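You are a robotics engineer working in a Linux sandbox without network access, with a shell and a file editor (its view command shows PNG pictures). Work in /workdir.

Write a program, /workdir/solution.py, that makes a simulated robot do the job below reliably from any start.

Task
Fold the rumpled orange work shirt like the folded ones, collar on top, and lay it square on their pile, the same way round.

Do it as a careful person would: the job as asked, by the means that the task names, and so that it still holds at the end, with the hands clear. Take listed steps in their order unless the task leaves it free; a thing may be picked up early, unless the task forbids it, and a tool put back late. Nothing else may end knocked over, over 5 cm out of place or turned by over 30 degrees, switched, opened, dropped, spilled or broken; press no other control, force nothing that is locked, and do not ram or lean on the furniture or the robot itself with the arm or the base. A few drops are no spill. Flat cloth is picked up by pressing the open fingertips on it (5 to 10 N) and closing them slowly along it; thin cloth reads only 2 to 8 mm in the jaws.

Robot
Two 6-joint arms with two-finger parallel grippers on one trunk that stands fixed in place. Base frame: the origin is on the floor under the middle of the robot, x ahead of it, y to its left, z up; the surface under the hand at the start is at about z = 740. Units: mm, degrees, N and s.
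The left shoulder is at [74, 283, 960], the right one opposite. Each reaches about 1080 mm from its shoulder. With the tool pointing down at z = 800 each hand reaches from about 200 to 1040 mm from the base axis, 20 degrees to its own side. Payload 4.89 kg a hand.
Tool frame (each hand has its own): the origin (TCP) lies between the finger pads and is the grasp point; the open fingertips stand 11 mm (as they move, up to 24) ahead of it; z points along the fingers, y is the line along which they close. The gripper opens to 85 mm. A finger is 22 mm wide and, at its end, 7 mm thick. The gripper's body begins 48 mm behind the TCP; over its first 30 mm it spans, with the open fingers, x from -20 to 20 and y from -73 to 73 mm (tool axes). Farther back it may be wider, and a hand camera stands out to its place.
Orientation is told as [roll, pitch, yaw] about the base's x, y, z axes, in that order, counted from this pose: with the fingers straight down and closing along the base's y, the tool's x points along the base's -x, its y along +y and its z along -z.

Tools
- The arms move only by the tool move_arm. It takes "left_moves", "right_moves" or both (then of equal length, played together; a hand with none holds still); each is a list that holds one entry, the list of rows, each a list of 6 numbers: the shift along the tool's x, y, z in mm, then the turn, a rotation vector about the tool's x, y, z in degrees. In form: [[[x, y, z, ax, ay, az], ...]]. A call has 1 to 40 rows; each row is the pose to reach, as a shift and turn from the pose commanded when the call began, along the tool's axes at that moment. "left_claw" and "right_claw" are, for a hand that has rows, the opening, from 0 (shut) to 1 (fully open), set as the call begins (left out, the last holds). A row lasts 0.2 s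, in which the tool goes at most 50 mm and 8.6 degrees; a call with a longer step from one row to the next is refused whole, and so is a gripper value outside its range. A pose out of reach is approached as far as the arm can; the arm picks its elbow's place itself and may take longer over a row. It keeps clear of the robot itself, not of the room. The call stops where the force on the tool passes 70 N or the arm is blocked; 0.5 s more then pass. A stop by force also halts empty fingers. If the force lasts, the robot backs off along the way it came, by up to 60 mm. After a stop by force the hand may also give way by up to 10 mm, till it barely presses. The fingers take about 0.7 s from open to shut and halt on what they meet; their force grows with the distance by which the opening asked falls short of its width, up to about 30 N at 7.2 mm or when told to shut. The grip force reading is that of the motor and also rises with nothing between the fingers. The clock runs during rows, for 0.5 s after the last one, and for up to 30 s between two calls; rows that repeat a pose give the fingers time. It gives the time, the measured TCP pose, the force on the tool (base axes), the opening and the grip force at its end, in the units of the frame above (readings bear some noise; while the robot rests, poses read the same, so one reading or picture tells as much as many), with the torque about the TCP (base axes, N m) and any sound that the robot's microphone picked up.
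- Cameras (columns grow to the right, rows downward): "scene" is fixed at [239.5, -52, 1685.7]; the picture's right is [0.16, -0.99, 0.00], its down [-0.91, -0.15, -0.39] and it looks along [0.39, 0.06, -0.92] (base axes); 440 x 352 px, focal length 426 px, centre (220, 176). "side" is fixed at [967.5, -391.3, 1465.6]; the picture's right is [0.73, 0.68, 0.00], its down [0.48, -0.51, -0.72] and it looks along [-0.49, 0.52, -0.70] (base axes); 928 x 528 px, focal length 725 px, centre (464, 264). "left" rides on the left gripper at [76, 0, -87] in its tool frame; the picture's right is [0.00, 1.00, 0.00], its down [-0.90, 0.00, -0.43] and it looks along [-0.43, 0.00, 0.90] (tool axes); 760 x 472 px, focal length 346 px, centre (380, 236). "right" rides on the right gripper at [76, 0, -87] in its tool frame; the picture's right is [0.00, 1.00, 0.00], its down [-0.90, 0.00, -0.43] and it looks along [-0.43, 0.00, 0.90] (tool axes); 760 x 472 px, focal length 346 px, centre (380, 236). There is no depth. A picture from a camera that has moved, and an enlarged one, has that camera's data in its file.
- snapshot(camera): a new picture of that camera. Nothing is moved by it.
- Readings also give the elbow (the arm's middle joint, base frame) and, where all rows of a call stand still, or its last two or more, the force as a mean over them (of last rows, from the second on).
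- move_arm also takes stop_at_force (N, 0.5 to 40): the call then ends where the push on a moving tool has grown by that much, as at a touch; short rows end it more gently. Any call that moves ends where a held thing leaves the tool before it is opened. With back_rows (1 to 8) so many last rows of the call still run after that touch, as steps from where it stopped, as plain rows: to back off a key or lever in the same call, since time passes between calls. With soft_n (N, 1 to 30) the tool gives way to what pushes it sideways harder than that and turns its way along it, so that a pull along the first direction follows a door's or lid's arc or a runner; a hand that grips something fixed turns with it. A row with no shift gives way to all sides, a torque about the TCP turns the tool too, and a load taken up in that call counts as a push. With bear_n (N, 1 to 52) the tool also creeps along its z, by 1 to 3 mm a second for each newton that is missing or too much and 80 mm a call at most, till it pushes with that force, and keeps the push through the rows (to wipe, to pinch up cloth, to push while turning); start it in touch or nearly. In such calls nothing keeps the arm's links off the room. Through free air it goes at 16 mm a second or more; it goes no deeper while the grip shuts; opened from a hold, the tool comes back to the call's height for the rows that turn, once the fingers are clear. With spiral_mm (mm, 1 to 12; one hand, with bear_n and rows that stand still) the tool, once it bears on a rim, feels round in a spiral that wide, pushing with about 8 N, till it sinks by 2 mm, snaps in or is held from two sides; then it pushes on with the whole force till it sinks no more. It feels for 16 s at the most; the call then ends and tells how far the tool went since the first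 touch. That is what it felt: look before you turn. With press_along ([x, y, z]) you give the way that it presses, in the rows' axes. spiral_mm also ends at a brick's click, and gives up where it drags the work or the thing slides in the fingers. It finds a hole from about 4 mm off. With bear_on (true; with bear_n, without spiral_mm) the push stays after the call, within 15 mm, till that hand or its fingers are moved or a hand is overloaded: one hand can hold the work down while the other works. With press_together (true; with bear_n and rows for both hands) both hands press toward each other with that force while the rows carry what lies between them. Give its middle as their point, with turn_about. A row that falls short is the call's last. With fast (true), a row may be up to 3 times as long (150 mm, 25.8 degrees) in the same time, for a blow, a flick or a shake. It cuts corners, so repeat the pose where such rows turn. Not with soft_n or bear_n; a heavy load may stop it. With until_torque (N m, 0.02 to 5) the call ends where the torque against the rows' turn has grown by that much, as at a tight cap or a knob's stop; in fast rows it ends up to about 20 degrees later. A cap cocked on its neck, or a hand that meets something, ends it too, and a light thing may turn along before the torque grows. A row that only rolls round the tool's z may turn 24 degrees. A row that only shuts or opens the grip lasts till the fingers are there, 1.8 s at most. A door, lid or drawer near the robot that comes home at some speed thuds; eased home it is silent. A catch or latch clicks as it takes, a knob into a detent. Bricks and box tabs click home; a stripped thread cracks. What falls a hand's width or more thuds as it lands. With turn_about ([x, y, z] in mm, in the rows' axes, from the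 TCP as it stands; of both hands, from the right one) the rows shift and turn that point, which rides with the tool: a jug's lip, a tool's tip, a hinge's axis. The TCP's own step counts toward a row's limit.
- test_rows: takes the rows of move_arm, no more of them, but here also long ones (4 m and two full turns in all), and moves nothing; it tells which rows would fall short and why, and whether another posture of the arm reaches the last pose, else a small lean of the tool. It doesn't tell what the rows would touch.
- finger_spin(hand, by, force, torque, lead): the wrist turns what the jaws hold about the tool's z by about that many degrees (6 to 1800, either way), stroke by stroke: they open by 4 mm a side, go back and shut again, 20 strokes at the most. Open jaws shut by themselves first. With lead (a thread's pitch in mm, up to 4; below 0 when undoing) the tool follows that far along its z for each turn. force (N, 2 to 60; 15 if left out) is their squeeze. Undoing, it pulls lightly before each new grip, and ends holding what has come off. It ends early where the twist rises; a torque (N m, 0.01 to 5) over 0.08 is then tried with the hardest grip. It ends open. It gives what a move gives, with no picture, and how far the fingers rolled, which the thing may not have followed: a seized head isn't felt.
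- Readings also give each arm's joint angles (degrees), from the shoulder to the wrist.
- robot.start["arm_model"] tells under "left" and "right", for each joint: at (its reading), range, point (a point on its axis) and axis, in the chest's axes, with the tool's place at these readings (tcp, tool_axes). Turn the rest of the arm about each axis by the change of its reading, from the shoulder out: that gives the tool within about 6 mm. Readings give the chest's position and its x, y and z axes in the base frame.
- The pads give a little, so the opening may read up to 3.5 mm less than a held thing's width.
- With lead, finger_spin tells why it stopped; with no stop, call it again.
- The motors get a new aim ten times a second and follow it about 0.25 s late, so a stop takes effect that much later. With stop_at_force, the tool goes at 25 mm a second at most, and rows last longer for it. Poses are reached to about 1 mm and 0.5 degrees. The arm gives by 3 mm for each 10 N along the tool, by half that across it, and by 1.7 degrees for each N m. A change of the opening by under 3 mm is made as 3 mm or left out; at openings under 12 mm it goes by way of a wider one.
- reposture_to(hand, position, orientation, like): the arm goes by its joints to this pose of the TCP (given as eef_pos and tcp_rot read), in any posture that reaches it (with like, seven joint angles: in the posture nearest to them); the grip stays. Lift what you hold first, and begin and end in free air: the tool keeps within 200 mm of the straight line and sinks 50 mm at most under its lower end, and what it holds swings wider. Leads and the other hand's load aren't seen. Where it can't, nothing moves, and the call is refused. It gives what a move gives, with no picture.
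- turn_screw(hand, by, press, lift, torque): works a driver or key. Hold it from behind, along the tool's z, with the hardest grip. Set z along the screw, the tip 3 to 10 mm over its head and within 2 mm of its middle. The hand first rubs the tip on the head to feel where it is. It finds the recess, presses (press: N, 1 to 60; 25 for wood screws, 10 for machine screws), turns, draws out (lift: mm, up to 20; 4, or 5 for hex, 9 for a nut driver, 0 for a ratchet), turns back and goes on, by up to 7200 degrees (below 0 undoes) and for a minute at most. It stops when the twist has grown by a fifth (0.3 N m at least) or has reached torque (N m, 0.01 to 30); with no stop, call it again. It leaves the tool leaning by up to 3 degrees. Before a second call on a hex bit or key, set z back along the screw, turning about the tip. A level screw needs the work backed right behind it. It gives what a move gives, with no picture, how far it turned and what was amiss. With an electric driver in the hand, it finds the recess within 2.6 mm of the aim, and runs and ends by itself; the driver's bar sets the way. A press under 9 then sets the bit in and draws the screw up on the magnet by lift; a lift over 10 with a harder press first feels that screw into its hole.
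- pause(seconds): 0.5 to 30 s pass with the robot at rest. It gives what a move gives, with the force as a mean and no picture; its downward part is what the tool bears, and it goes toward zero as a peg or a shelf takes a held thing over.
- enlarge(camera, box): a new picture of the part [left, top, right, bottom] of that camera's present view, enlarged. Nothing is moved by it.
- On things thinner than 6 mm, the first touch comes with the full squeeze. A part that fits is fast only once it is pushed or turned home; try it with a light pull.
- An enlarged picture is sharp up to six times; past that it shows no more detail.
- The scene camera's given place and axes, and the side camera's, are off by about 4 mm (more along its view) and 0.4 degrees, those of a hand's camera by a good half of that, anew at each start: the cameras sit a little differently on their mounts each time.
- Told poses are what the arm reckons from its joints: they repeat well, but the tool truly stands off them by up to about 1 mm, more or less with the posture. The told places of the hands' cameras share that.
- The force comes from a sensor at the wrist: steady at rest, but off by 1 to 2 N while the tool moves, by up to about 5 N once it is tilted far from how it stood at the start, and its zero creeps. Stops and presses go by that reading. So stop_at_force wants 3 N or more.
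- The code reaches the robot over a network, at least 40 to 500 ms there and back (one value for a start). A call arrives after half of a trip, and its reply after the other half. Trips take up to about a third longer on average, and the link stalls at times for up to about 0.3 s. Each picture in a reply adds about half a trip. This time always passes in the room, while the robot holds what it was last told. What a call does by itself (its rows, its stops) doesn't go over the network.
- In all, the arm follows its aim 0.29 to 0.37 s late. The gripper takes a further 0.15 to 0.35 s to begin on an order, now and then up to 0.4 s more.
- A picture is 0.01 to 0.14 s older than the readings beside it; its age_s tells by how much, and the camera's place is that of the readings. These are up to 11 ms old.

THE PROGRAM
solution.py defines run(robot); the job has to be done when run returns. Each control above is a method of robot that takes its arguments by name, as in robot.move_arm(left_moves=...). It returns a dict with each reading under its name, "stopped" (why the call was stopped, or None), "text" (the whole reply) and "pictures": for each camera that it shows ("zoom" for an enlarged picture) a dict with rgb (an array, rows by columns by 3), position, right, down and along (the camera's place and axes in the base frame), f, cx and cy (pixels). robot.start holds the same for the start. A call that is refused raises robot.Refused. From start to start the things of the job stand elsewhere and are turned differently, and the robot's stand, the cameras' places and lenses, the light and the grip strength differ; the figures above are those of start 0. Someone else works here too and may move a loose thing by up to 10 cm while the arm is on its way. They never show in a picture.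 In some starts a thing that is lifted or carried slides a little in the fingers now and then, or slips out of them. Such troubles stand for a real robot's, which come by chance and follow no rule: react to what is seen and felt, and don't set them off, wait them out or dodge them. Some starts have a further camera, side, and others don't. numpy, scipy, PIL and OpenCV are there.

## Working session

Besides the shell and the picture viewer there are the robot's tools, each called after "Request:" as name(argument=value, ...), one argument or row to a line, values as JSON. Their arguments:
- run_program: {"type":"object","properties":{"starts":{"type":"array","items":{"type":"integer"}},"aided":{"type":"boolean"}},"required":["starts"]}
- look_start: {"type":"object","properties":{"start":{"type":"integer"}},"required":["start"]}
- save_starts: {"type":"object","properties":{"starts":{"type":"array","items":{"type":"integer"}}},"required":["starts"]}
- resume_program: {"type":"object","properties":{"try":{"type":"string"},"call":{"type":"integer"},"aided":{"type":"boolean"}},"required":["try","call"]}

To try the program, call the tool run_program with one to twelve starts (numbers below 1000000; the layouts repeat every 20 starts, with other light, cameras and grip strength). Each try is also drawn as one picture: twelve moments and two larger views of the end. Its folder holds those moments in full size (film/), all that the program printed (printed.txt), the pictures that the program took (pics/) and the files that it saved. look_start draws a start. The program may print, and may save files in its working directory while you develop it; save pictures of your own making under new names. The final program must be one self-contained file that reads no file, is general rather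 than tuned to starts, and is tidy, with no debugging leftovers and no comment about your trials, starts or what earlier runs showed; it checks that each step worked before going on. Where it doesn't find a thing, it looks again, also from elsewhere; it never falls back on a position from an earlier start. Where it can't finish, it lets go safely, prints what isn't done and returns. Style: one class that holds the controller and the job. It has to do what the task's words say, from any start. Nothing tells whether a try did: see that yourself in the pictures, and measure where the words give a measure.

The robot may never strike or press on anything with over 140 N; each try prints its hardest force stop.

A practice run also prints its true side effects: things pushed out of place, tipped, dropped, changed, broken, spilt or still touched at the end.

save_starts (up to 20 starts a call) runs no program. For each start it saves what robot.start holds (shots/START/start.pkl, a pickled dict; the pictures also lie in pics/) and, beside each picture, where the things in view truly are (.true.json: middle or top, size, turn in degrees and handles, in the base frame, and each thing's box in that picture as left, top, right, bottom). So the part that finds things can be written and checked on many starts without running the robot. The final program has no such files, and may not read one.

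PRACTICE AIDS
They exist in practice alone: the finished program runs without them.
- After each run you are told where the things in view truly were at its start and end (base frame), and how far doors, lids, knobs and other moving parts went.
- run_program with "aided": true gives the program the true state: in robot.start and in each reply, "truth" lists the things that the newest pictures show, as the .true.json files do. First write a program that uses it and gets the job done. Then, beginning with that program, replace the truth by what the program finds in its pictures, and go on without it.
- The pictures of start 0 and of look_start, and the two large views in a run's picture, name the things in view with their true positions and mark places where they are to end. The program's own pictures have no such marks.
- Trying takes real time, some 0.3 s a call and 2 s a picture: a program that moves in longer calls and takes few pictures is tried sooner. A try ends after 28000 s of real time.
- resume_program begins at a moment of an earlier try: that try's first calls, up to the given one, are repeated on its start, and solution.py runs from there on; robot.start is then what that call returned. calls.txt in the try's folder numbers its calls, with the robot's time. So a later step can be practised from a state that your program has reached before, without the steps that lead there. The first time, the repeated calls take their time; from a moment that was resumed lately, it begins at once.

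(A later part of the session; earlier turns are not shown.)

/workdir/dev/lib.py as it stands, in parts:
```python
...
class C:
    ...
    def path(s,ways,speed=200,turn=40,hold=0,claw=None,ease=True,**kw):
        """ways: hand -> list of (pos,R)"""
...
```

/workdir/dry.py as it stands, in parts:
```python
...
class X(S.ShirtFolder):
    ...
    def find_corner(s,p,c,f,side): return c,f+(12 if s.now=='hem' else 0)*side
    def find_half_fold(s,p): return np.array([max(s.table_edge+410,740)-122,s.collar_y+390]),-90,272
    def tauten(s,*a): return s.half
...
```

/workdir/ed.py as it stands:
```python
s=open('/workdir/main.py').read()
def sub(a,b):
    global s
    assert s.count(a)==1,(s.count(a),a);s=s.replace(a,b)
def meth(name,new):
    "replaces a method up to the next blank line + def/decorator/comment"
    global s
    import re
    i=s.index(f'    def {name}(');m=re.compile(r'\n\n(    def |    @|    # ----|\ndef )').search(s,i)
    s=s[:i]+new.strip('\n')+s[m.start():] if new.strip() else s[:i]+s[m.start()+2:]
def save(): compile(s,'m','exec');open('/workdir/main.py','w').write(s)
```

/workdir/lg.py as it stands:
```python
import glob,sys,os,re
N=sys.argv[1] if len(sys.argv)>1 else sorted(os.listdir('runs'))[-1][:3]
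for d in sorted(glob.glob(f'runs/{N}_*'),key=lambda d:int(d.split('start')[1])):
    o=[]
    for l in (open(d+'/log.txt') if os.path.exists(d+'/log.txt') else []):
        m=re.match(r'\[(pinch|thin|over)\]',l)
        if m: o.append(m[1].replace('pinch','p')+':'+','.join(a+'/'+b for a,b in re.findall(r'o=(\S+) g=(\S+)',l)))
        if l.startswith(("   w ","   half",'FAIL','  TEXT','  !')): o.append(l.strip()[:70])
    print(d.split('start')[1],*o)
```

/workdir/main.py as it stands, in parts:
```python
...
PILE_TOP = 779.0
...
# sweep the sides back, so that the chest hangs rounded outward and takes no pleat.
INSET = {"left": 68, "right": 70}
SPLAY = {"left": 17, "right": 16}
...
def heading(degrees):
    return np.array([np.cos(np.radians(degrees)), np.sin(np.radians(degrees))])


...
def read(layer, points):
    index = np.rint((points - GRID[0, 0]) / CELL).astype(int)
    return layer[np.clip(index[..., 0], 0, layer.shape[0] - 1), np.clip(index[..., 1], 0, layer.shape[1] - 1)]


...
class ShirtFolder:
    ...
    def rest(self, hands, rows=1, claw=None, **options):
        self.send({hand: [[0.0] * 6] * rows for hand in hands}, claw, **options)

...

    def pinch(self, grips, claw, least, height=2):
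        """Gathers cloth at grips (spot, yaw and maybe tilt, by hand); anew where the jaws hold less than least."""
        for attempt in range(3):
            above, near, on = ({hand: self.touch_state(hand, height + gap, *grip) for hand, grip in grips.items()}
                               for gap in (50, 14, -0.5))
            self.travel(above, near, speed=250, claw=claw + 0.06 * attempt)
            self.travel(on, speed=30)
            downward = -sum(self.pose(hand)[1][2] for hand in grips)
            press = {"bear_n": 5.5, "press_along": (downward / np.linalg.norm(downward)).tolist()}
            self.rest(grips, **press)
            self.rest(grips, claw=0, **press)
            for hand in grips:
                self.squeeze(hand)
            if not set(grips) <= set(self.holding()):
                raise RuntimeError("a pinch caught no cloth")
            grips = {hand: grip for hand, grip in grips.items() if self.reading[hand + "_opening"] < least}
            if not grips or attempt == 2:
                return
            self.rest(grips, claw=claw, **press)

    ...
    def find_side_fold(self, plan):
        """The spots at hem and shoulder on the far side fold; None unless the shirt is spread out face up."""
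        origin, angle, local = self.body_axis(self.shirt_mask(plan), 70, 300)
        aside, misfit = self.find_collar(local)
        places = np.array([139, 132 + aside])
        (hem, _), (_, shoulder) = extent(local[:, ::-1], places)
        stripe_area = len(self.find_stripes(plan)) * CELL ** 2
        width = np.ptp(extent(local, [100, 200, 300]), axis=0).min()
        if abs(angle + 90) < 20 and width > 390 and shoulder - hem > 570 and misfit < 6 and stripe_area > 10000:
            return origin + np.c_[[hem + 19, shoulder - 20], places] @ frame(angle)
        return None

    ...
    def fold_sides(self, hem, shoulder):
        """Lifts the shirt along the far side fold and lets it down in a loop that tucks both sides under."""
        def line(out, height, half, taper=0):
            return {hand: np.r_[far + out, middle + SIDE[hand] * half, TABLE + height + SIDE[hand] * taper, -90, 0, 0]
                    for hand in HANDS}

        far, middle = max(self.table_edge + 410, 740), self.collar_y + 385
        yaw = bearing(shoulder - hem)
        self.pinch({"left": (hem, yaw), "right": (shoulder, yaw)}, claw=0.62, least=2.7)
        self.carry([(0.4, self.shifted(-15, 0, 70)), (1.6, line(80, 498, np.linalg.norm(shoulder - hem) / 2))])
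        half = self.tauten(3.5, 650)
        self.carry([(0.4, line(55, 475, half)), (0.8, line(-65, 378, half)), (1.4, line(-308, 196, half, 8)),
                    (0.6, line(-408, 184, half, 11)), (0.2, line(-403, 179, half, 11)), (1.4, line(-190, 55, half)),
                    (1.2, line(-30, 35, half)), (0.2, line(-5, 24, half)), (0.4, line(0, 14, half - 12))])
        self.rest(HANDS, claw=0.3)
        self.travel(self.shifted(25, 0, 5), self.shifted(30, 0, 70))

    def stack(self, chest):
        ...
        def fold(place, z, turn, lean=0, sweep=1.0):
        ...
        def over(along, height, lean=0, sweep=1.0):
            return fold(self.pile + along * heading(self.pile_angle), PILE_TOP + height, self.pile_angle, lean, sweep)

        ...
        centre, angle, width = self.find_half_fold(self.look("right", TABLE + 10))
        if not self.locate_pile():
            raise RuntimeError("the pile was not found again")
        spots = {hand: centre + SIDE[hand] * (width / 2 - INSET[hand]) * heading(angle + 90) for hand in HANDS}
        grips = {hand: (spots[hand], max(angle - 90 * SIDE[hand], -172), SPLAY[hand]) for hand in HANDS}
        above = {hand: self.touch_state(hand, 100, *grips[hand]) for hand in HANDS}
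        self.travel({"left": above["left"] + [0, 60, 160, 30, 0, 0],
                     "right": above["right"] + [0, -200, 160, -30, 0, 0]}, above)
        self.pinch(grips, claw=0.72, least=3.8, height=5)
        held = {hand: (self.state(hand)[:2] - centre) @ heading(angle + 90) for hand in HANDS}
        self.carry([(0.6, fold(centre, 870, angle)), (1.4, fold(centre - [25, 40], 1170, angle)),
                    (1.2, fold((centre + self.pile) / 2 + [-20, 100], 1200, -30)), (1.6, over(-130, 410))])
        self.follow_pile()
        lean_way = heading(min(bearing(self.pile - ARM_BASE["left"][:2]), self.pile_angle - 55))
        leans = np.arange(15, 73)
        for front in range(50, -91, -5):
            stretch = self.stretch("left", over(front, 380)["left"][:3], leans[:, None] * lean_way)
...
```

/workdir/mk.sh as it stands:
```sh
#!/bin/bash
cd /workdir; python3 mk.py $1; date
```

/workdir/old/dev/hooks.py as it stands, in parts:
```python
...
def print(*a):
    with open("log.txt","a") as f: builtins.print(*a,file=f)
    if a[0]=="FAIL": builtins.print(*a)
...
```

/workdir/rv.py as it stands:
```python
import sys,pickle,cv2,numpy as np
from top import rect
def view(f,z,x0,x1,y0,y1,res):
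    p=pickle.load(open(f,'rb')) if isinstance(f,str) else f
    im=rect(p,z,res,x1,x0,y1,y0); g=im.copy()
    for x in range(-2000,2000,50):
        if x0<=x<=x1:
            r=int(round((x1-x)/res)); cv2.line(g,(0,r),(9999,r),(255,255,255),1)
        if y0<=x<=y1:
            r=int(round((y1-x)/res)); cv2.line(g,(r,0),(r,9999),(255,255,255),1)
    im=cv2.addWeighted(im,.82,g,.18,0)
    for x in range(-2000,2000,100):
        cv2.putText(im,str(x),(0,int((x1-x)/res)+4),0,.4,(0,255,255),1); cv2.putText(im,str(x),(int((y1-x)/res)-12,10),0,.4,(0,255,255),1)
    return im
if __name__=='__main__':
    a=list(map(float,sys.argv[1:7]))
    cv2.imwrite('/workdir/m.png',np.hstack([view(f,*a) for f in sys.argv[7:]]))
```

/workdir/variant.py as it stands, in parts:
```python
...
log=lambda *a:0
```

Request:
run_program(
  starts=[303,319,300,315,323,302,247,310,316,318,311,309],
)

```text
start 303: the program ran to its end; ended at 131 s after 61 calls; force stops 0; side effects: none; picture: runs/029_start303/film.png
truly, at the start (base frame, mm): orange work shirt middle [665.0, 62.0, 759.0], its own corners (two of the hem, then the upper outer ends) [[965.0, 296.0, 742.0], [884.0, -188.0, 742.0], [593.0, -83.0, 741.0], [486.0, 249.0, 741.0]], the middle of its top edge [512.0, -74.0, 747.0], 52% lying open; folded work shirt middle [774.0, -449.0, 769.0], turned -98.0 degrees; folded work shirt middle [778.0, -448.0, 749.0], turned -101.0 degrees
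truly, at the end (base frame, mm): orange work shirt middle [756.0, -451.0, 796.0], its own corners (two of the hem, then the upper outer ends) [[860.0, -338.0, 783.0], [862.0, -557.0, 795.0], [848.0, -500.0, 791.0], [867.0, -436.0, 801.0]], the middle of its top edge [935.0, -469.0, 784.0], 28% lying open
The shirt lies folded on the pile.

start 319: the program ran to its end; ended at 119 s after 59 calls; force stops 0; side effects: none; picture: runs/029_start319/film.png
truly, at the start (base frame, mm): orange work shirt middle [671.0, -4.0, 759.0], its own corners (two of the hem, then the upper outer ends) [[960.0, 243.0, 742.0], [901.0, -244.0, 742.0], [606.0, -152.0, 741.0], [483.0, 175.0, 741.0]], the middle of its top edge [524.0, -146.0, 747.0], 52% lying open
truly, at the end (base frame, mm): orange work shirt middle [684.0, -501.0, 794.0], its own corners (two of the hem, then the upper outer ends) [[802.0, -429.0, 788.0], [756.0, -651.0, 812.0], [773.0, -537.0, 784.0], [805.0, -503.0, 787.0]], the middle of its top edge [865.0, -529.0, 781.0], 30% lying open
The shirt lies folded on the pile.

start 300: the program ran to its end; ended at 152 s after 62 calls; force stops 0; side effects: none; picture: runs/029_start300/film.png
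truly, at the start (base frame, mm): orange work shirt middle [629.0, 27.0, 759.0], its own corners (two of the hem, then the upper outer ends) [[885.0, 308.0, 742.0], [886.0, -183.0, 742.0], [582.0, -128.0, 741.0], [421.0, 181.0, 741.0]], the middle of its top edge [500.0, -132.0, 747.0], 52% lying open; folded work shirt middle [710.0, -471.0, 769.0], turned -97.0 degrees; folded work shirt middle [715.0, -471.0, 749.0], turned -99.0 degrees
truly, at the end (base frame, mm): orange work shirt middle [697.0, -472.0, 794.0], its own corners (two of the hem, then the upper outer ends) [[833.0, -380.0, 781.0], [805.0, -585.0, 789.0], [787.0, -535.0, 786.0], [797.0, -483.0, 789.0]], the middle of its top edge [880.0, -496.0, 781.0], 29% lying open
The shirt lies folded on the pile.

start 315: the program ran to its end; ended at 159 s after 65 calls; force stops 0; side effects: none; picture: runs/029_start315/film.png
truly, at the start (base frame, mm): orange work shirt middle [562.0, -14.0, 759.0], its own corners (two of the hem, then the upper outer ends) [[880.0, 195.0, 742.0], [760.0, -281.0, 742.0], [479.0, -154.0, 741.0], [398.0, 186.0, 741.0]], the middle of its top edge [398.0, -138.0, 747.0], 52% lying open; folded work shirt middle [622.0, -498.0, 769.0], turned -85.0 degrees; folded work shirt middle [626.0, -490.0, 749.0], turned -88.0 degrees
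truly, at the end (base frame, mm): orange work shirt middle [610.0, -497.0, 790.0], its own corners (two of the hem, then the upper outer ends) [[728.0, -333.0, 798.0], [745.0, -630.0, 791.0], [689.0, -546.0, 784.0], [724.0, -455.0, 786.0]], the middle of its top edge [790.0, -493.0, 781.0], 31% lying open
The shirt lies folded on the pile.

start 323: the program ran to its end; ended at 130 s after 58 calls; force stops 0; side effects: none; picture: runs/029_start323/film.png
truly, at the start (base frame, mm): orange work shirt middle [665.0, 62.0, 759.0], its own corners (two of the hem, then the upper outer ends) [[965.0, 296.0, 742.0], [884.0, -188.0, 742.0], [593.0, -83.0, 741.0], [486.0, 249.0, 741.0]], the middle of its top edge [512.0, -74.0, 747.0], 52% lying open; folded work shirt middle [774.0, -449.0, 769.0], turned -98.0 degrees; folded work shirt middle [778.0, -448.0, 749.0], turned -101.0 degrees
truly, at the end (base frame, mm): orange work shirt middle [749.0, -449.0, 797.0], its own corners (two of the hem, then the upper outer ends) [[847.0, -340.0, 781.0], [828.0, -574.0, 799.0], [839.0, -463.0, 783.0], [858.0, -455.0, 789.0]], the middle of its top edge [934.0, -471.0, 786.0], 28% lying open
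The shirt lies folded on the pile.

start 302: the program ran to its end; ended at 131 s after 59 calls; force stops 0; side effects: none; picture: runs/029_start302/film.png
truly, at the start (base frame, mm): orange work shirt middle [598.0, 104.0, 759.0], its own corners (two of the hem, then the upper outer ends) [[903.0, 332.0, 742.0], [812.0, -150.0, 742.0], [524.0, -40.0, 741.0], [423.0, 294.0, 741.0]], the middle of its top edge [442.0, -29.0, 747.0], 52% lying open; folded work shirt middle [750.0, -348.0, 769.0], turned -104.0 degrees; folded work shirt middle [753.0, -340.0, 749.0], turned -107.0 degrees
truly, at the end (base frame, mm): orange work shirt middle [738.0, -345.0, 793.0], its own corners (two of the hem, then the upper outer ends) [[867.0, -200.0, 786.0], [836.0, -490.0, 788.0], [828.0, -375.0, 794.0], [830.0, -354.0, 791.0]], the middle of its top edge [906.0, -400.0, 781.0], 29% lying open
The shirt lies folded on the pile.

start 247: the program ran to its end; ended at 116 s after 59 calls; force stops 0; side effects: none; picture: runs/029_start247/film.png
truly, at the start (base frame, mm): orange work shirt middle [607.0, -21.0, 759.0], its own corners (two of the hem, then the upper outer ends) [[895.0, 228.0, 742.0], [838.0, -260.0, 742.0], [542.0, -169.0, 741.0], [419.0, 157.0, 741.0]], the middle of its top edge [460.0, -164.0, 747.0], 52% lying open; folded work shirt middle [702.0, -536.0, 769.0], turned -78.0 degrees; folded work shirt middle [704.0, -526.0, 749.0], turned -81.0 degrees
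truly, at the end (base frame, mm): orange work shirt middle [694.0, -540.0, 795.0], its own corners (two of the hem, then the upper outer ends) [[794.0, -393.0, 797.0], [810.0, -608.0, 800.0], [795.0, -559.0, 785.0], [797.0, -527.0, 793.0]], the middle of its top edge [885.0, -511.0, 783.0], 29% lying open
The shirt lies folded on the pile.

start 310: the program ran to its end; ended at 154 s after 65 calls; force stops 0; side effects: none; picture: runs/029_start310/film.png
truly, at the start (base frame, mm): orange work shirt middle [636.0, -46.0, 759.0], its own corners (two of the hem, then the upper outer ends) [[938.0, 186.0, 742.0], [853.0, -297.0, 742.0], [564.0, -190.0, 741.0], [458.0, 142.0, 741.0]], the middle of its top edge [482.0, -180.0, 747.0], 52% lying open; folded work shirt middle [751.0, -522.0, 769.0], turned -85.0 degrees; folded work shirt middle [754.0, -513.0, 749.0], turned -88.0 degrees
truly, at the end (base frame, mm): orange work shirt middle [737.0, -526.0, 794.0], its own corners (two of the hem, then the upper outer ends) [[845.0, -389.0, 784.0], [878.0, -585.0, 791.0], [835.0, -537.0, 792.0], [828.0, -543.0, 799.0]], the middle of its top edge [926.0, -507.0, 781.0], 28% lying open
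The shirt lies folded on the pile.

start 316: the program ran to its end; ended at 123 s after 59 calls; force stops 0; side effects: none; picture: runs/029_start316/film.png
truly, at the start (base frame, mm): orange work shirt middle [603.0, -22.0, 759.0], its own corners (two of the hem, then the upper outer ends) [[883.0, 235.0, 742.0], [841.0, -254.0, 742.0], [543.0, -173.0, 741.0], [409.0, 149.0, 741.0]], the middle of its top edge [461.0, -170.0, 747.0], 52% lying open; folded work shirt middle [645.0, -482.0, 769.0], turned -99.0 degrees; folded work shirt middle [650.0, -480.0, 749.0], turned -102.0 degrees
truly, at the end (base frame, mm): orange work shirt middle [633.0, -485.0, 793.0], its own corners (two of the hem, then the upper outer ends) [[784.0, -391.0, 788.0], [732.0, -600.0, 797.0], [728.0, -529.0, 784.0], [712.0, -528.0, 793.0]], the middle of its top edge [814.0, -512.0, 782.0], 29% lying open
The shirt lies folded on the pile.

start 318: the program ran to its end; ended at 108 s after 59 calls; force stops 0; side effects: none; picture: runs/029_start318/film.png
truly, at the start (base frame, mm): orange work shirt middle [466.0, 215.0, 759.0], its own corners (two of the hem, then the upper outer ends) [[762.0, 454.0, 742.0], [689.0, -31.0, 742.0], [397.0, 69.0, 741.0], [284.0, 399.0, 741.0]], the middle of its top edge [315.0, 77.0, 747.0], 52% lying open; folded work shirt middle [565.0, -294.0, 769.0], turned -80.0 degrees; folded work shirt middle [567.0, -281.0, 749.0], turned -83.0 degrees
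truly, at the end (base frame, mm): orange work shirt middle [545.0, -289.0, 791.0], its own corners (two of the hem, then the upper outer ends) [[646.0, -134.0, 795.0], [671.0, -372.0, 794.0], [642.0, -303.0, 790.0], [629.0, -252.0, 785.0]], the middle of its top edge [730.0, -257.0, 781.0], 31% lying open
The shirt lies folded on the pile.

start 311: the program ran to its end; ended at 137 s after 58 calls; force stops 0; side effects: none; picture: runs/029_start311/film.png
truly, at the start (base frame, mm): orange work shirt middle [621.0, 242.0, 759.0], its own corners (two of the hem, then the upper outer ends) [[916.0, 482.0, 742.0], [845.0, -3.0, 742.0], [553.0, 95.0, 741.0], [438.0, 424.0, 741.0]], the middle of its top edge [471.0, 102.0, 747.0], 52% lying open; folded work shirt middle [673.0, -249.0, 769.0], turned -84.0 degrees; folded work shirt middle [676.0, -240.0, 749.0], turned -87.0 degrees
truly, at the end (base frame, mm): orange work shirt middle [658.0, -243.0, 791.0], its own corners (two of the hem, then the upper outer ends) [[774.0, -90.0, 800.0], [810.0, -379.0, 805.0], [739.0, -261.0, 784.0], [756.0, -226.0, 785.0]], the middle of its top edge [835.0, -236.0, 781.0], 30% lying open
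The shirt lies folded on the pile.

start 309: the program ran to its end; ended at 134 s after 61 calls; force stops 0; side effects: none; picture: runs/029_start309/film.png
truly, at the start (base frame, mm): orange work shirt middle [469.0, 8.0, 759.0], its own corners (two of the hem, then the upper outer ends) [[781.0, 226.0, 742.0], [674.0, -253.0, 742.0], [389.0, -133.0, 741.0], [300.0, 204.0, 741.0]], the middle of its top edge [308.0, -119.0, 747.0], 52% lying open; folded work shirt middle [417.0, -513.0, 769.0], turned -92.0 degrees; folded work shirt middle [423.0, -512.0, 749.0], turned -94.0 degrees
truly, at the end (base frame, mm): orange work shirt middle [406.0, -510.0, 791.0], its own corners (two of the hem, then the upper outer ends) [[533.0, -401.0, 794.0], [540.0, -603.0, 790.0], [507.0, -534.0, 785.0], [521.0, -501.0, 785.0]], the middle of its top edge [589.0, -521.0, 781.0], 31% lying open
The shirt lies folded on the pile.
```

```bash
cd /workdir; python3 ms.py; python3 lg.py | sed 's/p:.*half [0-9]* w/w/'; python3 all.py - end 4 400
```

```text
 247 len 665 w  276  270  262  264  262 collar  -6 | L   87   77  135  137  135 R  132  137  142  146  145 | max 143 146 far 183
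 300 len 669 w  280  278  280  274  270 collar   0 | L  136  134  137  139  139 R  144  143  145  143  141 | max 140 147 far 186
 302 len 652 w  274  272  272  268  270 collar   0 | L  137  140  146  166  132 R  135  146  151  157  160 | max 172 160 far 184
 303 len 649 w  272  270  268  270  274 collar   0 | L  133  130  140  147  142 R  140  137  141  138  135 | max 148 142 far 182
 309 len 684 w  266  264  264  264  266 collar   0 | L  135  140  147  158  159 R  139  142  146  150  151 | max 162 151 far 187
 310 len 680 w  274  270  270  268  266 collar   2 | L  132  134  133  135  134 R  135  135  134  133  131 | max 136 136 far 184
 311 len 662 w  282  276  276  266  266 collar  -2 | L  119  152  154  154  149 R  140  148  152  155  159 | max 155 167 far 183
 315 len 673 w  272  272  274  272  272 collar  -4 | L  144  152  157  159  158 R  141  145  154  162  136 | max 165 164 far 186
 316 len 659 w  272  278  276  268  272 collar   8 | L  135  134  135  139  136 R  142  144  147  147  146 | max 140 148 far 186
 318 len 669 w  276  276  272  268  270 collar   8 | L  146  156  161  155  141 R  137  139  141  146  146 | max 163 148 far 181
 319 len 659 w  276  274  276  270  274 collar  -2 | L  133  141  149  156  158 R  142  140  139  141  141 | max 159 145 far 193
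 323 len 650 w  280  280  276  270  270 collar  -2 | L  135  132  134  135  134 R  140  137  141  142  143 | max 136 144 far 177
247 w 265 p:4.3/38,6.3/19 over:4.3/38,5.3/38 ! pull 6.1 8.0 lean [ 40. -60.]
300 w 281 p:6.1/18,6.1/23 over:6.1/18,5.7/42 ! pull 3.0 6.6 lean [ 34. -64.]
302 w 272 p:6.5/17,7.5/11 over:6.5/17,7.2/9 ! pull 3.6 5.5 lean [ 24. -61.]
303 w 270 p:4.9/34,6.4/24 over:4.3/34,6.1/22 ! pull 7.6 10.8 lean [ 33. -64.]
309 w 266 p:6.4/16,6.4/24 over:5.9/16,5.9/24 ! pull 3.7 3.6 lean [ 13. -35.]
310 w 270 p:5.2/32,6.4/18 over:5.2/32,6.0/17 ! pull 5.5 8.2 lean [ 42. -58.]
311 w 275 p:5.9/18,8.4/13 over:5.3/37,7.1/8 ! pull 4.0 4.9 lean [ 15. -18.]
315 w 275 p:7.1/14,7.1/14 over:6.8/11,7.1/14 ! pull 3.8 4.8 lean [ 29. -49.]
316 w 274 p:4.3/39,6.9/16 over:4.3/40,6.3/14 ! pull 5.3 9.5 lean [ 30. -61.]
318 w 276 p:7.2/17,7.2/20 over:6.3/15,6.0/18 ! pull 2.9 3.6 lean [  8. -12.]
319 w 280 p:4.7/30,6.6/18 over:4.3/30,5.9/15 ! pull 5.4 7.2 lean [ 30. -65.]
323 w 276 p:6.5/29,6.5/18 over:6.0/28,6.0/16 ! pull 3.9 5.3 lean [ 33. -64.]
```

View /workdir/m.png

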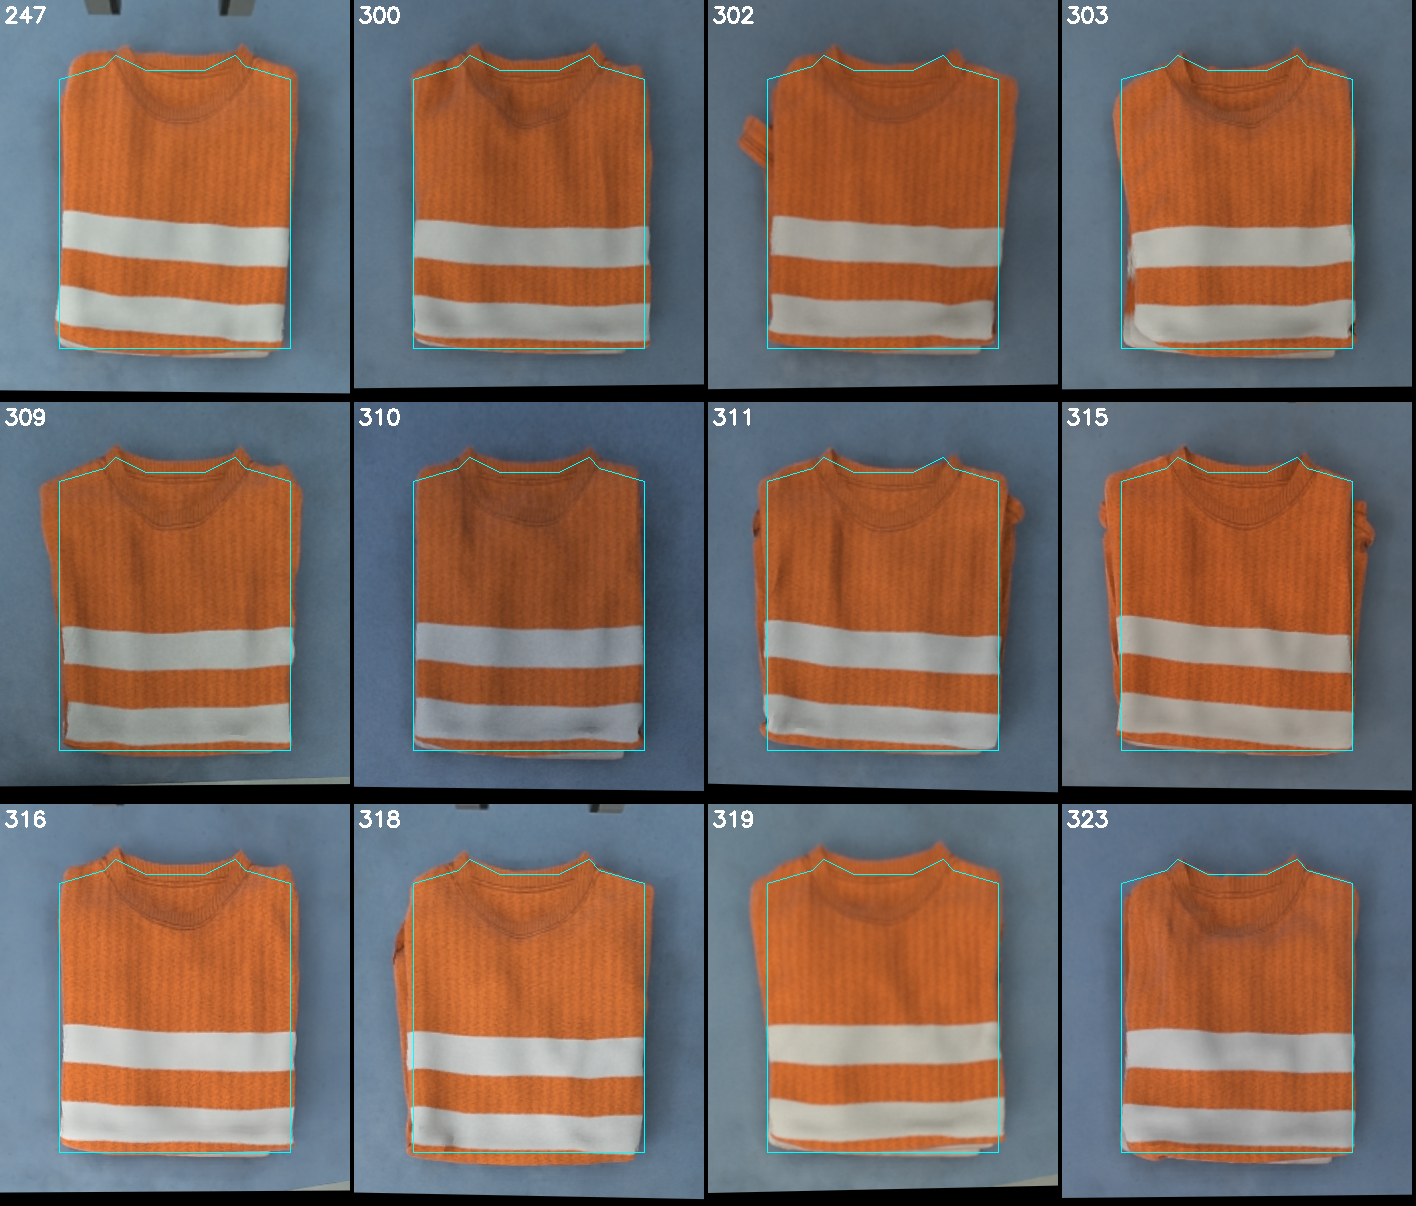

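```bash
cd /workdir && python3 - <<'E'
import glob,re,os
for d in sorted(glob.glob('runs/02[15-9]_*')):
    if not os.path.exists(d+'/log.txt'): continue
    t=open(d+'/log.txt').read()
    if '   w ' not in t: continue
    mx=max(map(int,re.findall(r'g=(\d+)',t)));t=t.split('   w ')[-1]
    if 'weak' in t: print(d[5:].replace('_start',' '),'max',mx,*[l[1]+':'+','.join(a+'/'+b for a,b in re.findall(r'o=(\S+) g=(\S+)',l)) for l in t.split('\n') if l.startswith('[')])
E
```

```text
021 208 max 30 w:6.8/22,7.6/11 p:6.8/23,7.2/12 o:6.1/20,6.8/11
025 248 max 24 w:7.6/18,6.0/8 p:7.6/18,4.8/23 o:6.4/15,4.4/24
025 268 max 27 w:6.0/12,8.0/7 w:6.0/12,6.8/8 p:6.0/11,6.0/12 o:4.8/27,4.8/27
026 300 max 42 w:6.5/9,6.8/16 p:4.9/42,6.8/16 o:4.6/41,6.8/14
026 302 max 42 w:5.2/9,5.5/9 w:4.0/41,5.5/9 t:4.0/42,4.5/42 p:6.5/22,4.5/42 o:6.0/20,4.5/42
026 305 max 34 w:5.3/22,7.3/10 p:5.3/23,6.4/15 o:4.8/21,6.4/14
026 310 max 32 w:4.0/10,6.0/26 t:3.6/23,6.0/25 p:7.2/16,6.0/25 o:6.4/14,6.0/25
026 311 max 37 w:6.8/18,7.1/7 p:6.8/18,5.3/37 o:5.9/17,5.3/37
026 319 max 30 w:6.2/10,7.0/10 w:4.7/30,7.0/11 p:4.7/30,6.6/15 o:4.3/30,6.2/14
027 303 max 34 w:6.1/9,6.1/20 t:5.2/22,6.1/19 p:7.5/19,6.1/19 o:7.5/18,5.2/34
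027 315 max 39 w:4.3/13,5.9/8 t:4.3/13,4.3/38 p:6.8/27,8.1/29 o:6.5/26,7.1/26
028 247 max 38 w:7.6/11,5.9/23 p:6.9/14,5.9/23 o:6.3/13,5.9/22
028 300 max 42 w:6.1/34,6.8/11 p:6.1/33,5.7/42 o:5.7/32,5.3/42
028 311 max 37 w:2.5/13,7.1/10 t:2.5/13,4.7/37 p:5.9/26,4.7/37 o:5.9/25,4.3/36
028 319 max 30 w:7.0/9,6.6/18 p:4.7/30,6.6/17 o:4.3/30,6.2/16
029 300 max 42 w:6.8/10,6.1/23 p:6.1/18,6.1/23 o:6.1/18,5.7/42
029 309 max 38 w:7.3/10,6.4/24 p:6.4/16,6.4/24 o:5.9/16,5.9/24
029 310 max 32 w:7.6/6,6.4/18 w:6.4/10,6.4/17 p:5.2/32,6.4/18 o:5.2/32,6.0/17
029 315 max 39 w:7.1/13,7.8/10 p:7.1/14,7.1/14 o:6.8/11,7.1/14
029 316 max 40 w:6.9/10,6.9/16 p:4.3/39,6.9/16 o:4.3/40,6.3/14
029 319 max 30 w:7.0/5,6.6/17 p:4.7/30,6.6/18 o:4.3/30,5.9/15
```

```bash
cd /workdir && cp main.py old/main029.py && python3 - <<'E'
from ed import *
sub('''line(55, 475, half)), (0.8, line(-65, 378, half)), (1.4, line(-308, 196, half, 8)),
                    (0.6, line(-408, 184, half, 11)), (0.2, line(-403, 179, half, 11)), (1.4, line(-190, 55, half)),''','''line(60, 470, half)), (0.8, line(-60, 372, half)), (1.4, line(-298, 187, half, 8)),
                    (0.6, line(-395, 175, half, 11)), (0.2, line(-390, 170, half, 11)), (1.4, line(-185, 54, half)),''')
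sub('line(80, 498,','line(85, 494,');sub('max(self.table_edge + 410, 740)','max(self.table_edge + 405, 730)')
sub('[139, 132 + aside]','[127, 132 + aside]')
sub('INSET = {"left": 68, "right": 70}','INSET = {"left": 74, "right": 75}')
meth('squeeze','''
    def squeeze(self, hand, force):
        """Jaws may halt early on a soft bundle; they are eased and shut again till they press."""
        for attempt in range(5):
            opening = self.reading[hand + "_opening"]
            if opening < 0.5 or self.reading[hand + "_finger_force"] > max(force - 2 * attempt, 11):
                return
            self.rest([hand], claw=(opening + 5) / 85)
            self.rest([hand], claw=0)
''')
sub('least, height=2):','least, height=2, force=11):');sub('self.squeeze(hand)','self.squeeze(hand, force)')
sub('least=3.8, height=5','least=3.4, height=5, force=21')
sub('''            return fold(self.pile + along * heading(self.pile_angle), PILE_TOP + height, self.pile_angle, lean, sweep)''','''            place = self.pile + along * heading(self.pile_angle)
            return fold(place, PILE_TOP + height, self.pile_angle + 2, lean, sweep)''')
save()
E
sed -i 's/table_edge+410,740)-122/table_edge+405,730)-118/;s/-90,272/-90,263/' dry.py; ./mk.sh g6; C=1 python3 dry.py "range(20)"
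```

```text
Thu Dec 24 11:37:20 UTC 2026
  own clearance 4 20
stack:641 {'q6': (-174, 11, 10)}
stack>pinch:274 {'q6': (-174, 11, 0)}
stack>pinch:275 {'q6': (-174, 11, 0)}
stack:645 {'clear': ((20, 'w2', 'tool'), 3, 9)}
stack:656 {'clear': ((39, 'w2', 'elbow'), 9, 3)}
stack:659 {'clear': ((21, 'w2', 'upper'), 7, 2), 'D': (-811, 7, 5)}
```

Request:
run_program(
  starts=[302,311,315,318,323,319,305,314,268,352,353,367],
)

```text
start 302: the program ran to its end; ended at 124 s after 59 calls; force stops 0; side effects: none; picture: runs/030_start302/film.png
truly, at the start (base frame, mm): orange work shirt middle [598.0, 104.0, 759.0], its own corners (two of the hem, then the upper outer ends) [[903.0, 332.0, 742.0], [812.0, -150.0, 742.0], [524.0, -40.0, 741.0], [423.0, 294.0, 741.0]], the middle of its top edge [442.0, -29.0, 747.0], 52% lying open; folded work shirt middle [750.0, -348.0, 769.0], turned -104.0 degrees; folded work shirt middle [753.0, -340.0, 749.0], turned -107.0 degrees
truly, at the end (base frame, mm): orange work shirt middle [741.0, -348.0, 794.0], its own corners (two of the hem, then the upper outer ends) [[906.0, -286.0, 781.0], [839.0, -490.0, 798.0], [822.0, -406.0, 787.0], [815.0, -402.0, 797.0]], the middle of its top edge [906.0, -384.0, 781.0], 27% lying open
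The shirt lies folded on the pile.

start 311: the program ran to its end; ended at 142 s after 57 calls; force stops 0; side effects: none; picture: runs/030_start311/film.png
truly, at the start (base frame, mm): orange work shirt middle [621.0, 242.0, 759.0], its own corners (two of the hem, then the upper outer ends) [[916.0, 482.0, 742.0], [845.0, -3.0, 742.0], [553.0, 95.0, 741.0], [438.0, 424.0, 741.0]], the middle of its top edge [471.0, 102.0, 747.0], 52% lying open; folded work shirt middle [673.0, -249.0, 769.0], turned -84.0 degrees; folded work shirt middle [676.0, -240.0, 749.0], turned -87.0 degrees
truly, at the end (base frame, mm): orange work shirt middle [677.0, -243.0, 791.0], its own corners (two of the hem, then the upper outer ends) [[818.0, -123.0, 790.0], [793.0, -378.0, 794.0], [753.0, -294.0, 785.0], [824.0, -88.0, 757.0]], the middle of its top edge [841.0, -257.0, 781.0], 30% lying open
The shirt lies folded on the pile.

start 315: the program ran to its end; ended at 124 s after 59 calls; force stops 0; side effects: none; picture: runs/030_start315/film.png
truly, at the start (base frame, mm): orange work shirt middle [562.0, -14.0, 759.0], its own corners (two of the hem, then the upper outer ends) [[880.0, 195.0, 742.0], [760.0, -281.0, 742.0], [479.0, -154.0, 741.0], [398.0, 186.0, 741.0]], the middle of its top edge [398.0, -138.0, 747.0], 52% lying open; folded work shirt middle [622.0, -498.0, 769.0], turned -85.0 degrees; folded work shirt middle [626.0, -490.0, 749.0], turned -88.0 degrees
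truly, at the end (base frame, mm): orange work shirt middle [609.0, -503.0, 792.0], its own corners (two of the hem, then the upper outer ends) [[727.0, -409.0, 786.0], [747.0, -625.0, 795.0], [701.0, -567.0, 784.0], [720.0, -491.0, 786.0]], the middle of its top edge [791.0, -494.0, 781.0], 30% lying open
The shirt lies folded on the pile.

start 318: the program ran to its end; ended at 146 s after 71 calls; force stops 0; side effects: none; picture: runs/030_start318/film.png
truly, at the start (base frame, mm): orange work shirt middle [466.0, 215.0, 759.0], its own corners (two of the hem, then the upper outer ends) [[762.0, 454.0, 742.0], [689.0, -31.0, 742.0], [397.0, 69.0, 741.0], [284.0, 399.0, 741.0]], the middle of its top edge [315.0, 77.0, 747.0], 52% lying open; folded work shirt middle [565.0, -294.0, 769.0], turned -80.0 degrees; folded work shirt middle [567.0, -281.0, 749.0], turned -83.0 degrees
truly, at the end (base frame, mm): orange work shirt middle [546.0, -284.0, 791.0], its own corners (two of the hem, then the upper outer ends) [[657.0, -178.0, 781.0], [687.0, -371.0, 792.0], [636.0, -296.0, 788.0], [660.0, -276.0, 786.0]], the middle of its top edge [730.0, -253.0, 781.0], 30% lying open
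The shirt lies folded on the pile.

start 323: the program ran to its end; ended at 143 s after 64 calls; force stops 0; side effects: none; picture: runs/030_start323/film.png
truly, at the start (base frame, mm): orange work shirt middle [665.0, 62.0, 759.0], its own corners (two of the hem, then the upper outer ends) [[965.0, 296.0, 742.0], [884.0, -188.0, 742.0], [593.0, -83.0, 741.0], [486.0, 249.0, 741.0]], the middle of its top edge [512.0, -74.0, 747.0], 52% lying open; folded work shirt middle [774.0, -449.0, 769.0], turned -98.0 degrees; folded work shirt middle [778.0, -448.0, 749.0], turned -101.0 degrees
truly, at the end (base frame, mm): orange work shirt middle [754.0, -458.0, 798.0], its own corners (two of the hem, then the upper outer ends) [[879.0, -414.0, 783.0], [869.0, -547.0, 787.0], [846.0, -470.0, 793.0], [856.0, -507.0, 798.0]], the middle of its top edge [932.0, -465.0, 781.0], 26% lying open
The shirt lies folded on the pile.

start 319: the program ran to its end; ended at 120 s after 61 calls; force stops 0; side effects: none; picture: runs/030_start319/film.png
truly, at the start (base frame, mm): orange work shirt middle [671.0, -4.0, 759.0], its own corners (two of the hem, then the upper outer ends) [[960.0, 243.0, 742.0], [901.0, -244.0, 742.0], [606.0, -152.0, 741.0], [483.0, 175.0, 741.0]], the middle of its top edge [524.0, -146.0, 747.0], 52% lying open
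truly, at the end (base frame, mm): orange work shirt middle [682.0, -501.0, 795.0], its own corners (two of the hem, then the upper outer ends) [[779.0, -449.0, 784.0], [794.0, -616.0, 795.0], [771.0, -576.0, 794.0], [803.0, -510.0, 783.0]], the middle of its top edge [863.0, -531.0, 781.0], 28% lying open
The shirt lies folded on the pile.

start 305: the program ran to its end; ended at 124 s after 60 calls; force stops 0; side effects: none; picture: runs/030_start305/film.png
truly, at the start (base frame, mm): orange work shirt middle [525.0, 53.0, 759.0], its own corners (two of the hem, then the upper outer ends) [[815.0, 299.0, 742.0], [754.0, -188.0, 742.0], [459.0, -95.0, 741.0], [338.0, 232.0, 741.0]], the middle of its top edge [377.0, -90.0, 747.0], 52% lying open; folded work shirt middle [491.0, -420.0, 769.0], turned -97.0 degrees; folded work shirt middle [496.0, -421.0, 749.0], turned -99.0 degrees
truly, at the end (base frame, mm): orange work shirt middle [482.0, -416.0, 792.0], its own corners (two of the hem, then the upper outer ends) [[623.0, -299.0, 787.0], [589.0, -563.0, 804.0], [567.0, -466.0, 787.0], [588.0, -438.0, 791.0]], the middle of its top edge [664.0, -437.0, 781.0], 29% lying open
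The shirt lies folded on the pile.

start 314: the program ran to its end; ended at 120 s after 59 calls; force stops 0; side effects: none; picture: runs/030_start314/film.png
truly, at the start (base frame, mm): orange work shirt middle [545.0, 156.0, 759.0], its own corners (two of the hem, then the upper outer ends) [[838.0, 399.0, 742.0], [771.0, -87.0, 742.0], [478.0, 9.0, 741.0], [360.0, 337.0, 741.0]], the middle of its top edge [396.0, 16.0, 747.0], 52% lying open; folded work shirt middle [575.0, -339.0, 769.0], turned -84.0 degrees; folded work shirt middle [578.0, -329.0, 749.0], turned -86.0 degrees
truly, at the end (base frame, mm): orange work shirt middle [557.0, -332.0, 793.0], its own corners (two of the hem, then the upper outer ends) [[642.0, -185.0, 797.0], [688.0, -421.0, 794.0], [651.0, -344.0, 786.0], [667.0, -331.0, 791.0]], the middle of its top edge [741.0, -307.0, 781.0], 29% lying open
The shirt lies folded on the pile.

start 268: the program ran to its end; ended at 131 s after 62 calls; force stops 0; side effects: none; picture: runs/030_start268/film.png
truly, at the start (base frame, mm): orange work shirt middle [592.0, 70.0, 759.0], its own corners (two of the hem, then the upper outer ends) [[910.0, 278.0, 742.0], [790.0, -198.0, 742.0], [509.0, -69.0, 741.0], [429.0, 270.0, 741.0]], the middle of its top edge [428.0, -53.0, 746.0], 52% lying open; folded work shirt middle [656.0, -427.0, 769.0], turned -75.0 degrees; folded work shirt middle [657.0, -420.0, 749.0], turned -78.0 degrees
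truly, at the end (base frame, mm): orange work shirt middle [658.0, -414.0, 793.0], its own corners (two of the hem, then the upper outer ends) [[740.0, -287.0, 791.0], [714.0, -475.0, 781.0], [860.0, -488.0, 790.0], [750.0, -339.0, 786.0]], the middle of its top edge [829.0, -384.0, 781.0], 30% lying open
The shirt lies folded on the pile.

start 352: the program ran to its end; ended at 167 s after 76 calls; force stops 0; side effects: none; picture: runs/030_start352/film.png
truly, at the start (base frame, mm): orange work shirt middle [613.0, 48.0, 759.0], its own corners (two of the hem, then the upper outer ends) [[825.0, 363.0, 742.0], [899.0, -122.0, 742.0], [590.0, -113.0, 741.0], [385.0, 169.0, 741.0]], the middle of its top edge [510.0, -129.0, 747.0], 52% lying open; folded work shirt middle [629.0, -480.0, 769.0], turned -74.0 degrees; folded work shirt middle [629.0, -474.0, 749.0], turned -77.0 degrees
truly, at the end (base frame, mm): orange work shirt middle [611.0, -477.0, 792.0], its own corners (two of the hem, then the upper outer ends) [[710.0, -331.0, 791.0], [772.0, -539.0, 789.0], [712.0, -502.0, 787.0], [706.0, -445.0, 789.0]], the middle of its top edge [779.0, -429.0, 781.0], 28% lying open
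The shirt lies folded on the pile.

start 353: the program ran to its end; ended at 132 s after 61 calls; force stops 0; side effects: none; picture: runs/030_start353/film.png
truly, at the start (base frame, mm): orange work shirt middle [597.0, 82.0, 759.0], its own corners (two of the hem, then the upper outer ends) [[906.0, 304.0, 742.0], [805.0, -176.0, 742.0], [519.0, -60.0, 741.0], [425.0, 276.0, 741.0]], the middle of its top edge [438.0, -47.0, 746.0], 52% lying open; folded work shirt middle [650.0, -423.0, 769.0], turned -92.0 degrees; folded work shirt middle [655.0, -422.0, 749.0], turned -94.0 degrees
truly, at the end (base frame, mm): orange work shirt middle [634.0, -420.0, 791.0], its own corners (two of the hem, then the upper outer ends) [[762.0, -282.0, 799.0], [741.0, -586.0, 755.0], [712.0, -476.0, 784.0], [744.0, -414.0, 785.0]], the middle of its top edge [815.0, -432.0, 781.0], 31% lying open
The shirt lies folded on the pile.

start 367: the program ran to its end; ended at 135 s after 63 calls; force stops 0; side effects: none; picture: runs/030_start367/film.png
truly, at the start (base frame, mm): orange work shirt middle [607.0, -21.0, 759.0], its own corners (two of the hem, then the upper outer ends) [[895.0, 227.0, 742.0], [837.0, -260.0, 742.0], [542.0, -169.0, 741.0], [419.0, 157.0, 741.0]], the middle of its top edge [460.0, -164.0, 747.0], 52% lying open; folded work shirt middle [702.0, -536.0, 769.0], turned -78.0 degrees; folded work shirt middle [704.0, -526.0, 749.0], turned -81.0 degrees
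truly, at the end (base frame, mm): orange work shirt middle [684.0, -540.0, 795.0], its own corners (two of the hem, then the upper outer ends) [[782.0, -425.0, 790.0], [806.0, -609.0, 796.0], [788.0, -577.0, 796.0], [779.0, -509.0, 791.0]], the middle of its top edge [870.0, -499.0, 781.0], 28% lying open
The shirt lies folded on the pile.
```

```bash
cd /workdir; python3 ms.py; python3 lg.py | sed 's/p:.*half [0-9]* w/w/'; python3 all.py - end 4 400
```

```text
 268 len 658 w  258  262  262  262  260 collar  -6 | L  149  156  162  168  170 R  128  151  130  131  130 | max 170 159 far 190
 302 len 680 w  274  270  266  256  262 collar  -2 | L  131  131  134  136  138 R  133  132  134  134  134 | max 138 136 far 182
 305 len 662 w  264  264  264  262  258 collar  -2 | L  134  145  144  156  150 R  135  135  134  140  134 | max 158 140 far 192
 311 len 661 w  268  262  258  254  254 collar  -2 | L  129   67  164  187  167 R  136  146  152  161  155 | max 195 162 far 190
 314 len 652 w  270  268  264  258  258 collar   8 | L  134  142  140  145  147 R  138  138  138  139  139 | max 156 140 far 179
 315 len 658 w  254  260  258  260  262 collar  -6 | L   94  140  135  145  136 R  137  145  146  160  139 | max 147 160 far 186
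 318 len 679 w  264  260  264  262  260 collar   0 | L  148  154  156  155  153 R  129  130  133  134  132 | max 165 134 far 181
 319 len 687 w  266  264  256  262  260 collar  -8 | L  135  133  140  146  151 R  109  132  135  137  135 | max 151 138 far 195
 323 len 674 w  262  260  262  258  260 collar   2 | L  135  134  134  135  134 R  132  133  135  136  137 | max 138 138 far 177
 352 len 660 w  258  262  262  258  262 collar   4 | L  137  148  153  157  145 R  132  132  134  138  134 | max 158 139 far 177
 353 len 660 w  272  274  268  260  256 collar  -4 | L  133  148  159  166  139 R  145  154  160  162  139 | max 166 165 far 178
 367 len 677 w  268  266  264  264  258 collar   6 | L  107   98  135  132  129 R  136  139  141  142  145 | max 135 145 far 183
268 w 266 p:7.2/17,4.0/27 over:6.0/16,3.6/27 ! pull 2.7 1.9 lean [ 25. -36.]
302 w 268 p:4.5/42,6.0/29 over:4.5/42,5.5/27 ! pull 6.2 11.0 lean [ 24. -62.]
305 w 264 p:4.5/34,4.8/34 over:4.5/34,4.8/33 ! pull 4.4 5.8 lean [ 14. -27.]
311 w 258 p:4.0/37,6.8/24 over:3.7/37,6.5/22 ! pull 7.3 7.3 lean [ 16. -19.]
314 w 268 p:4.5/32,6.0/24 over:4.5/32,6.0/24 ! pull 3.8 5.5 lean [ 13. -20.]
315 w 262 p:6.5/30,5.6/29 over:5.9/28,5.3/28 ! pull 4.5 7.0 lean [ 31. -51.]
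318 w 266 p:6.3/20,5.1/25 over:6.0/19,4.8/26 ! pull 3.1 4.7 lean [  8. -12.]
319 w 264 p:5.1/22,5.1/21 over:4.7/21,4.7/20 ! pull 6.2 7.2 lean [ 30. -65.]
323 w 260 p:4.4/37,5.7/36 over:4.4/37,5.7/37 ! pull 7.0 13.1 lean [ 33. -64.]
352 w 263 p:5.9/27,5.9/28 over:5.6/27,5.6/26 ! pull 4.3 6.5 lean [ 28. -44.]
353 w 264 p:6.4/25,4.8/28 over:5.3/45,4.4/28 ! pull 5.5 7.6 lean [ 26. -40.]
367 w 265 p:6.4/22,6.0/17 over:5.6/20,5.2/33 ! pull 4.8 4.8 lean [ 40. -60.]
```

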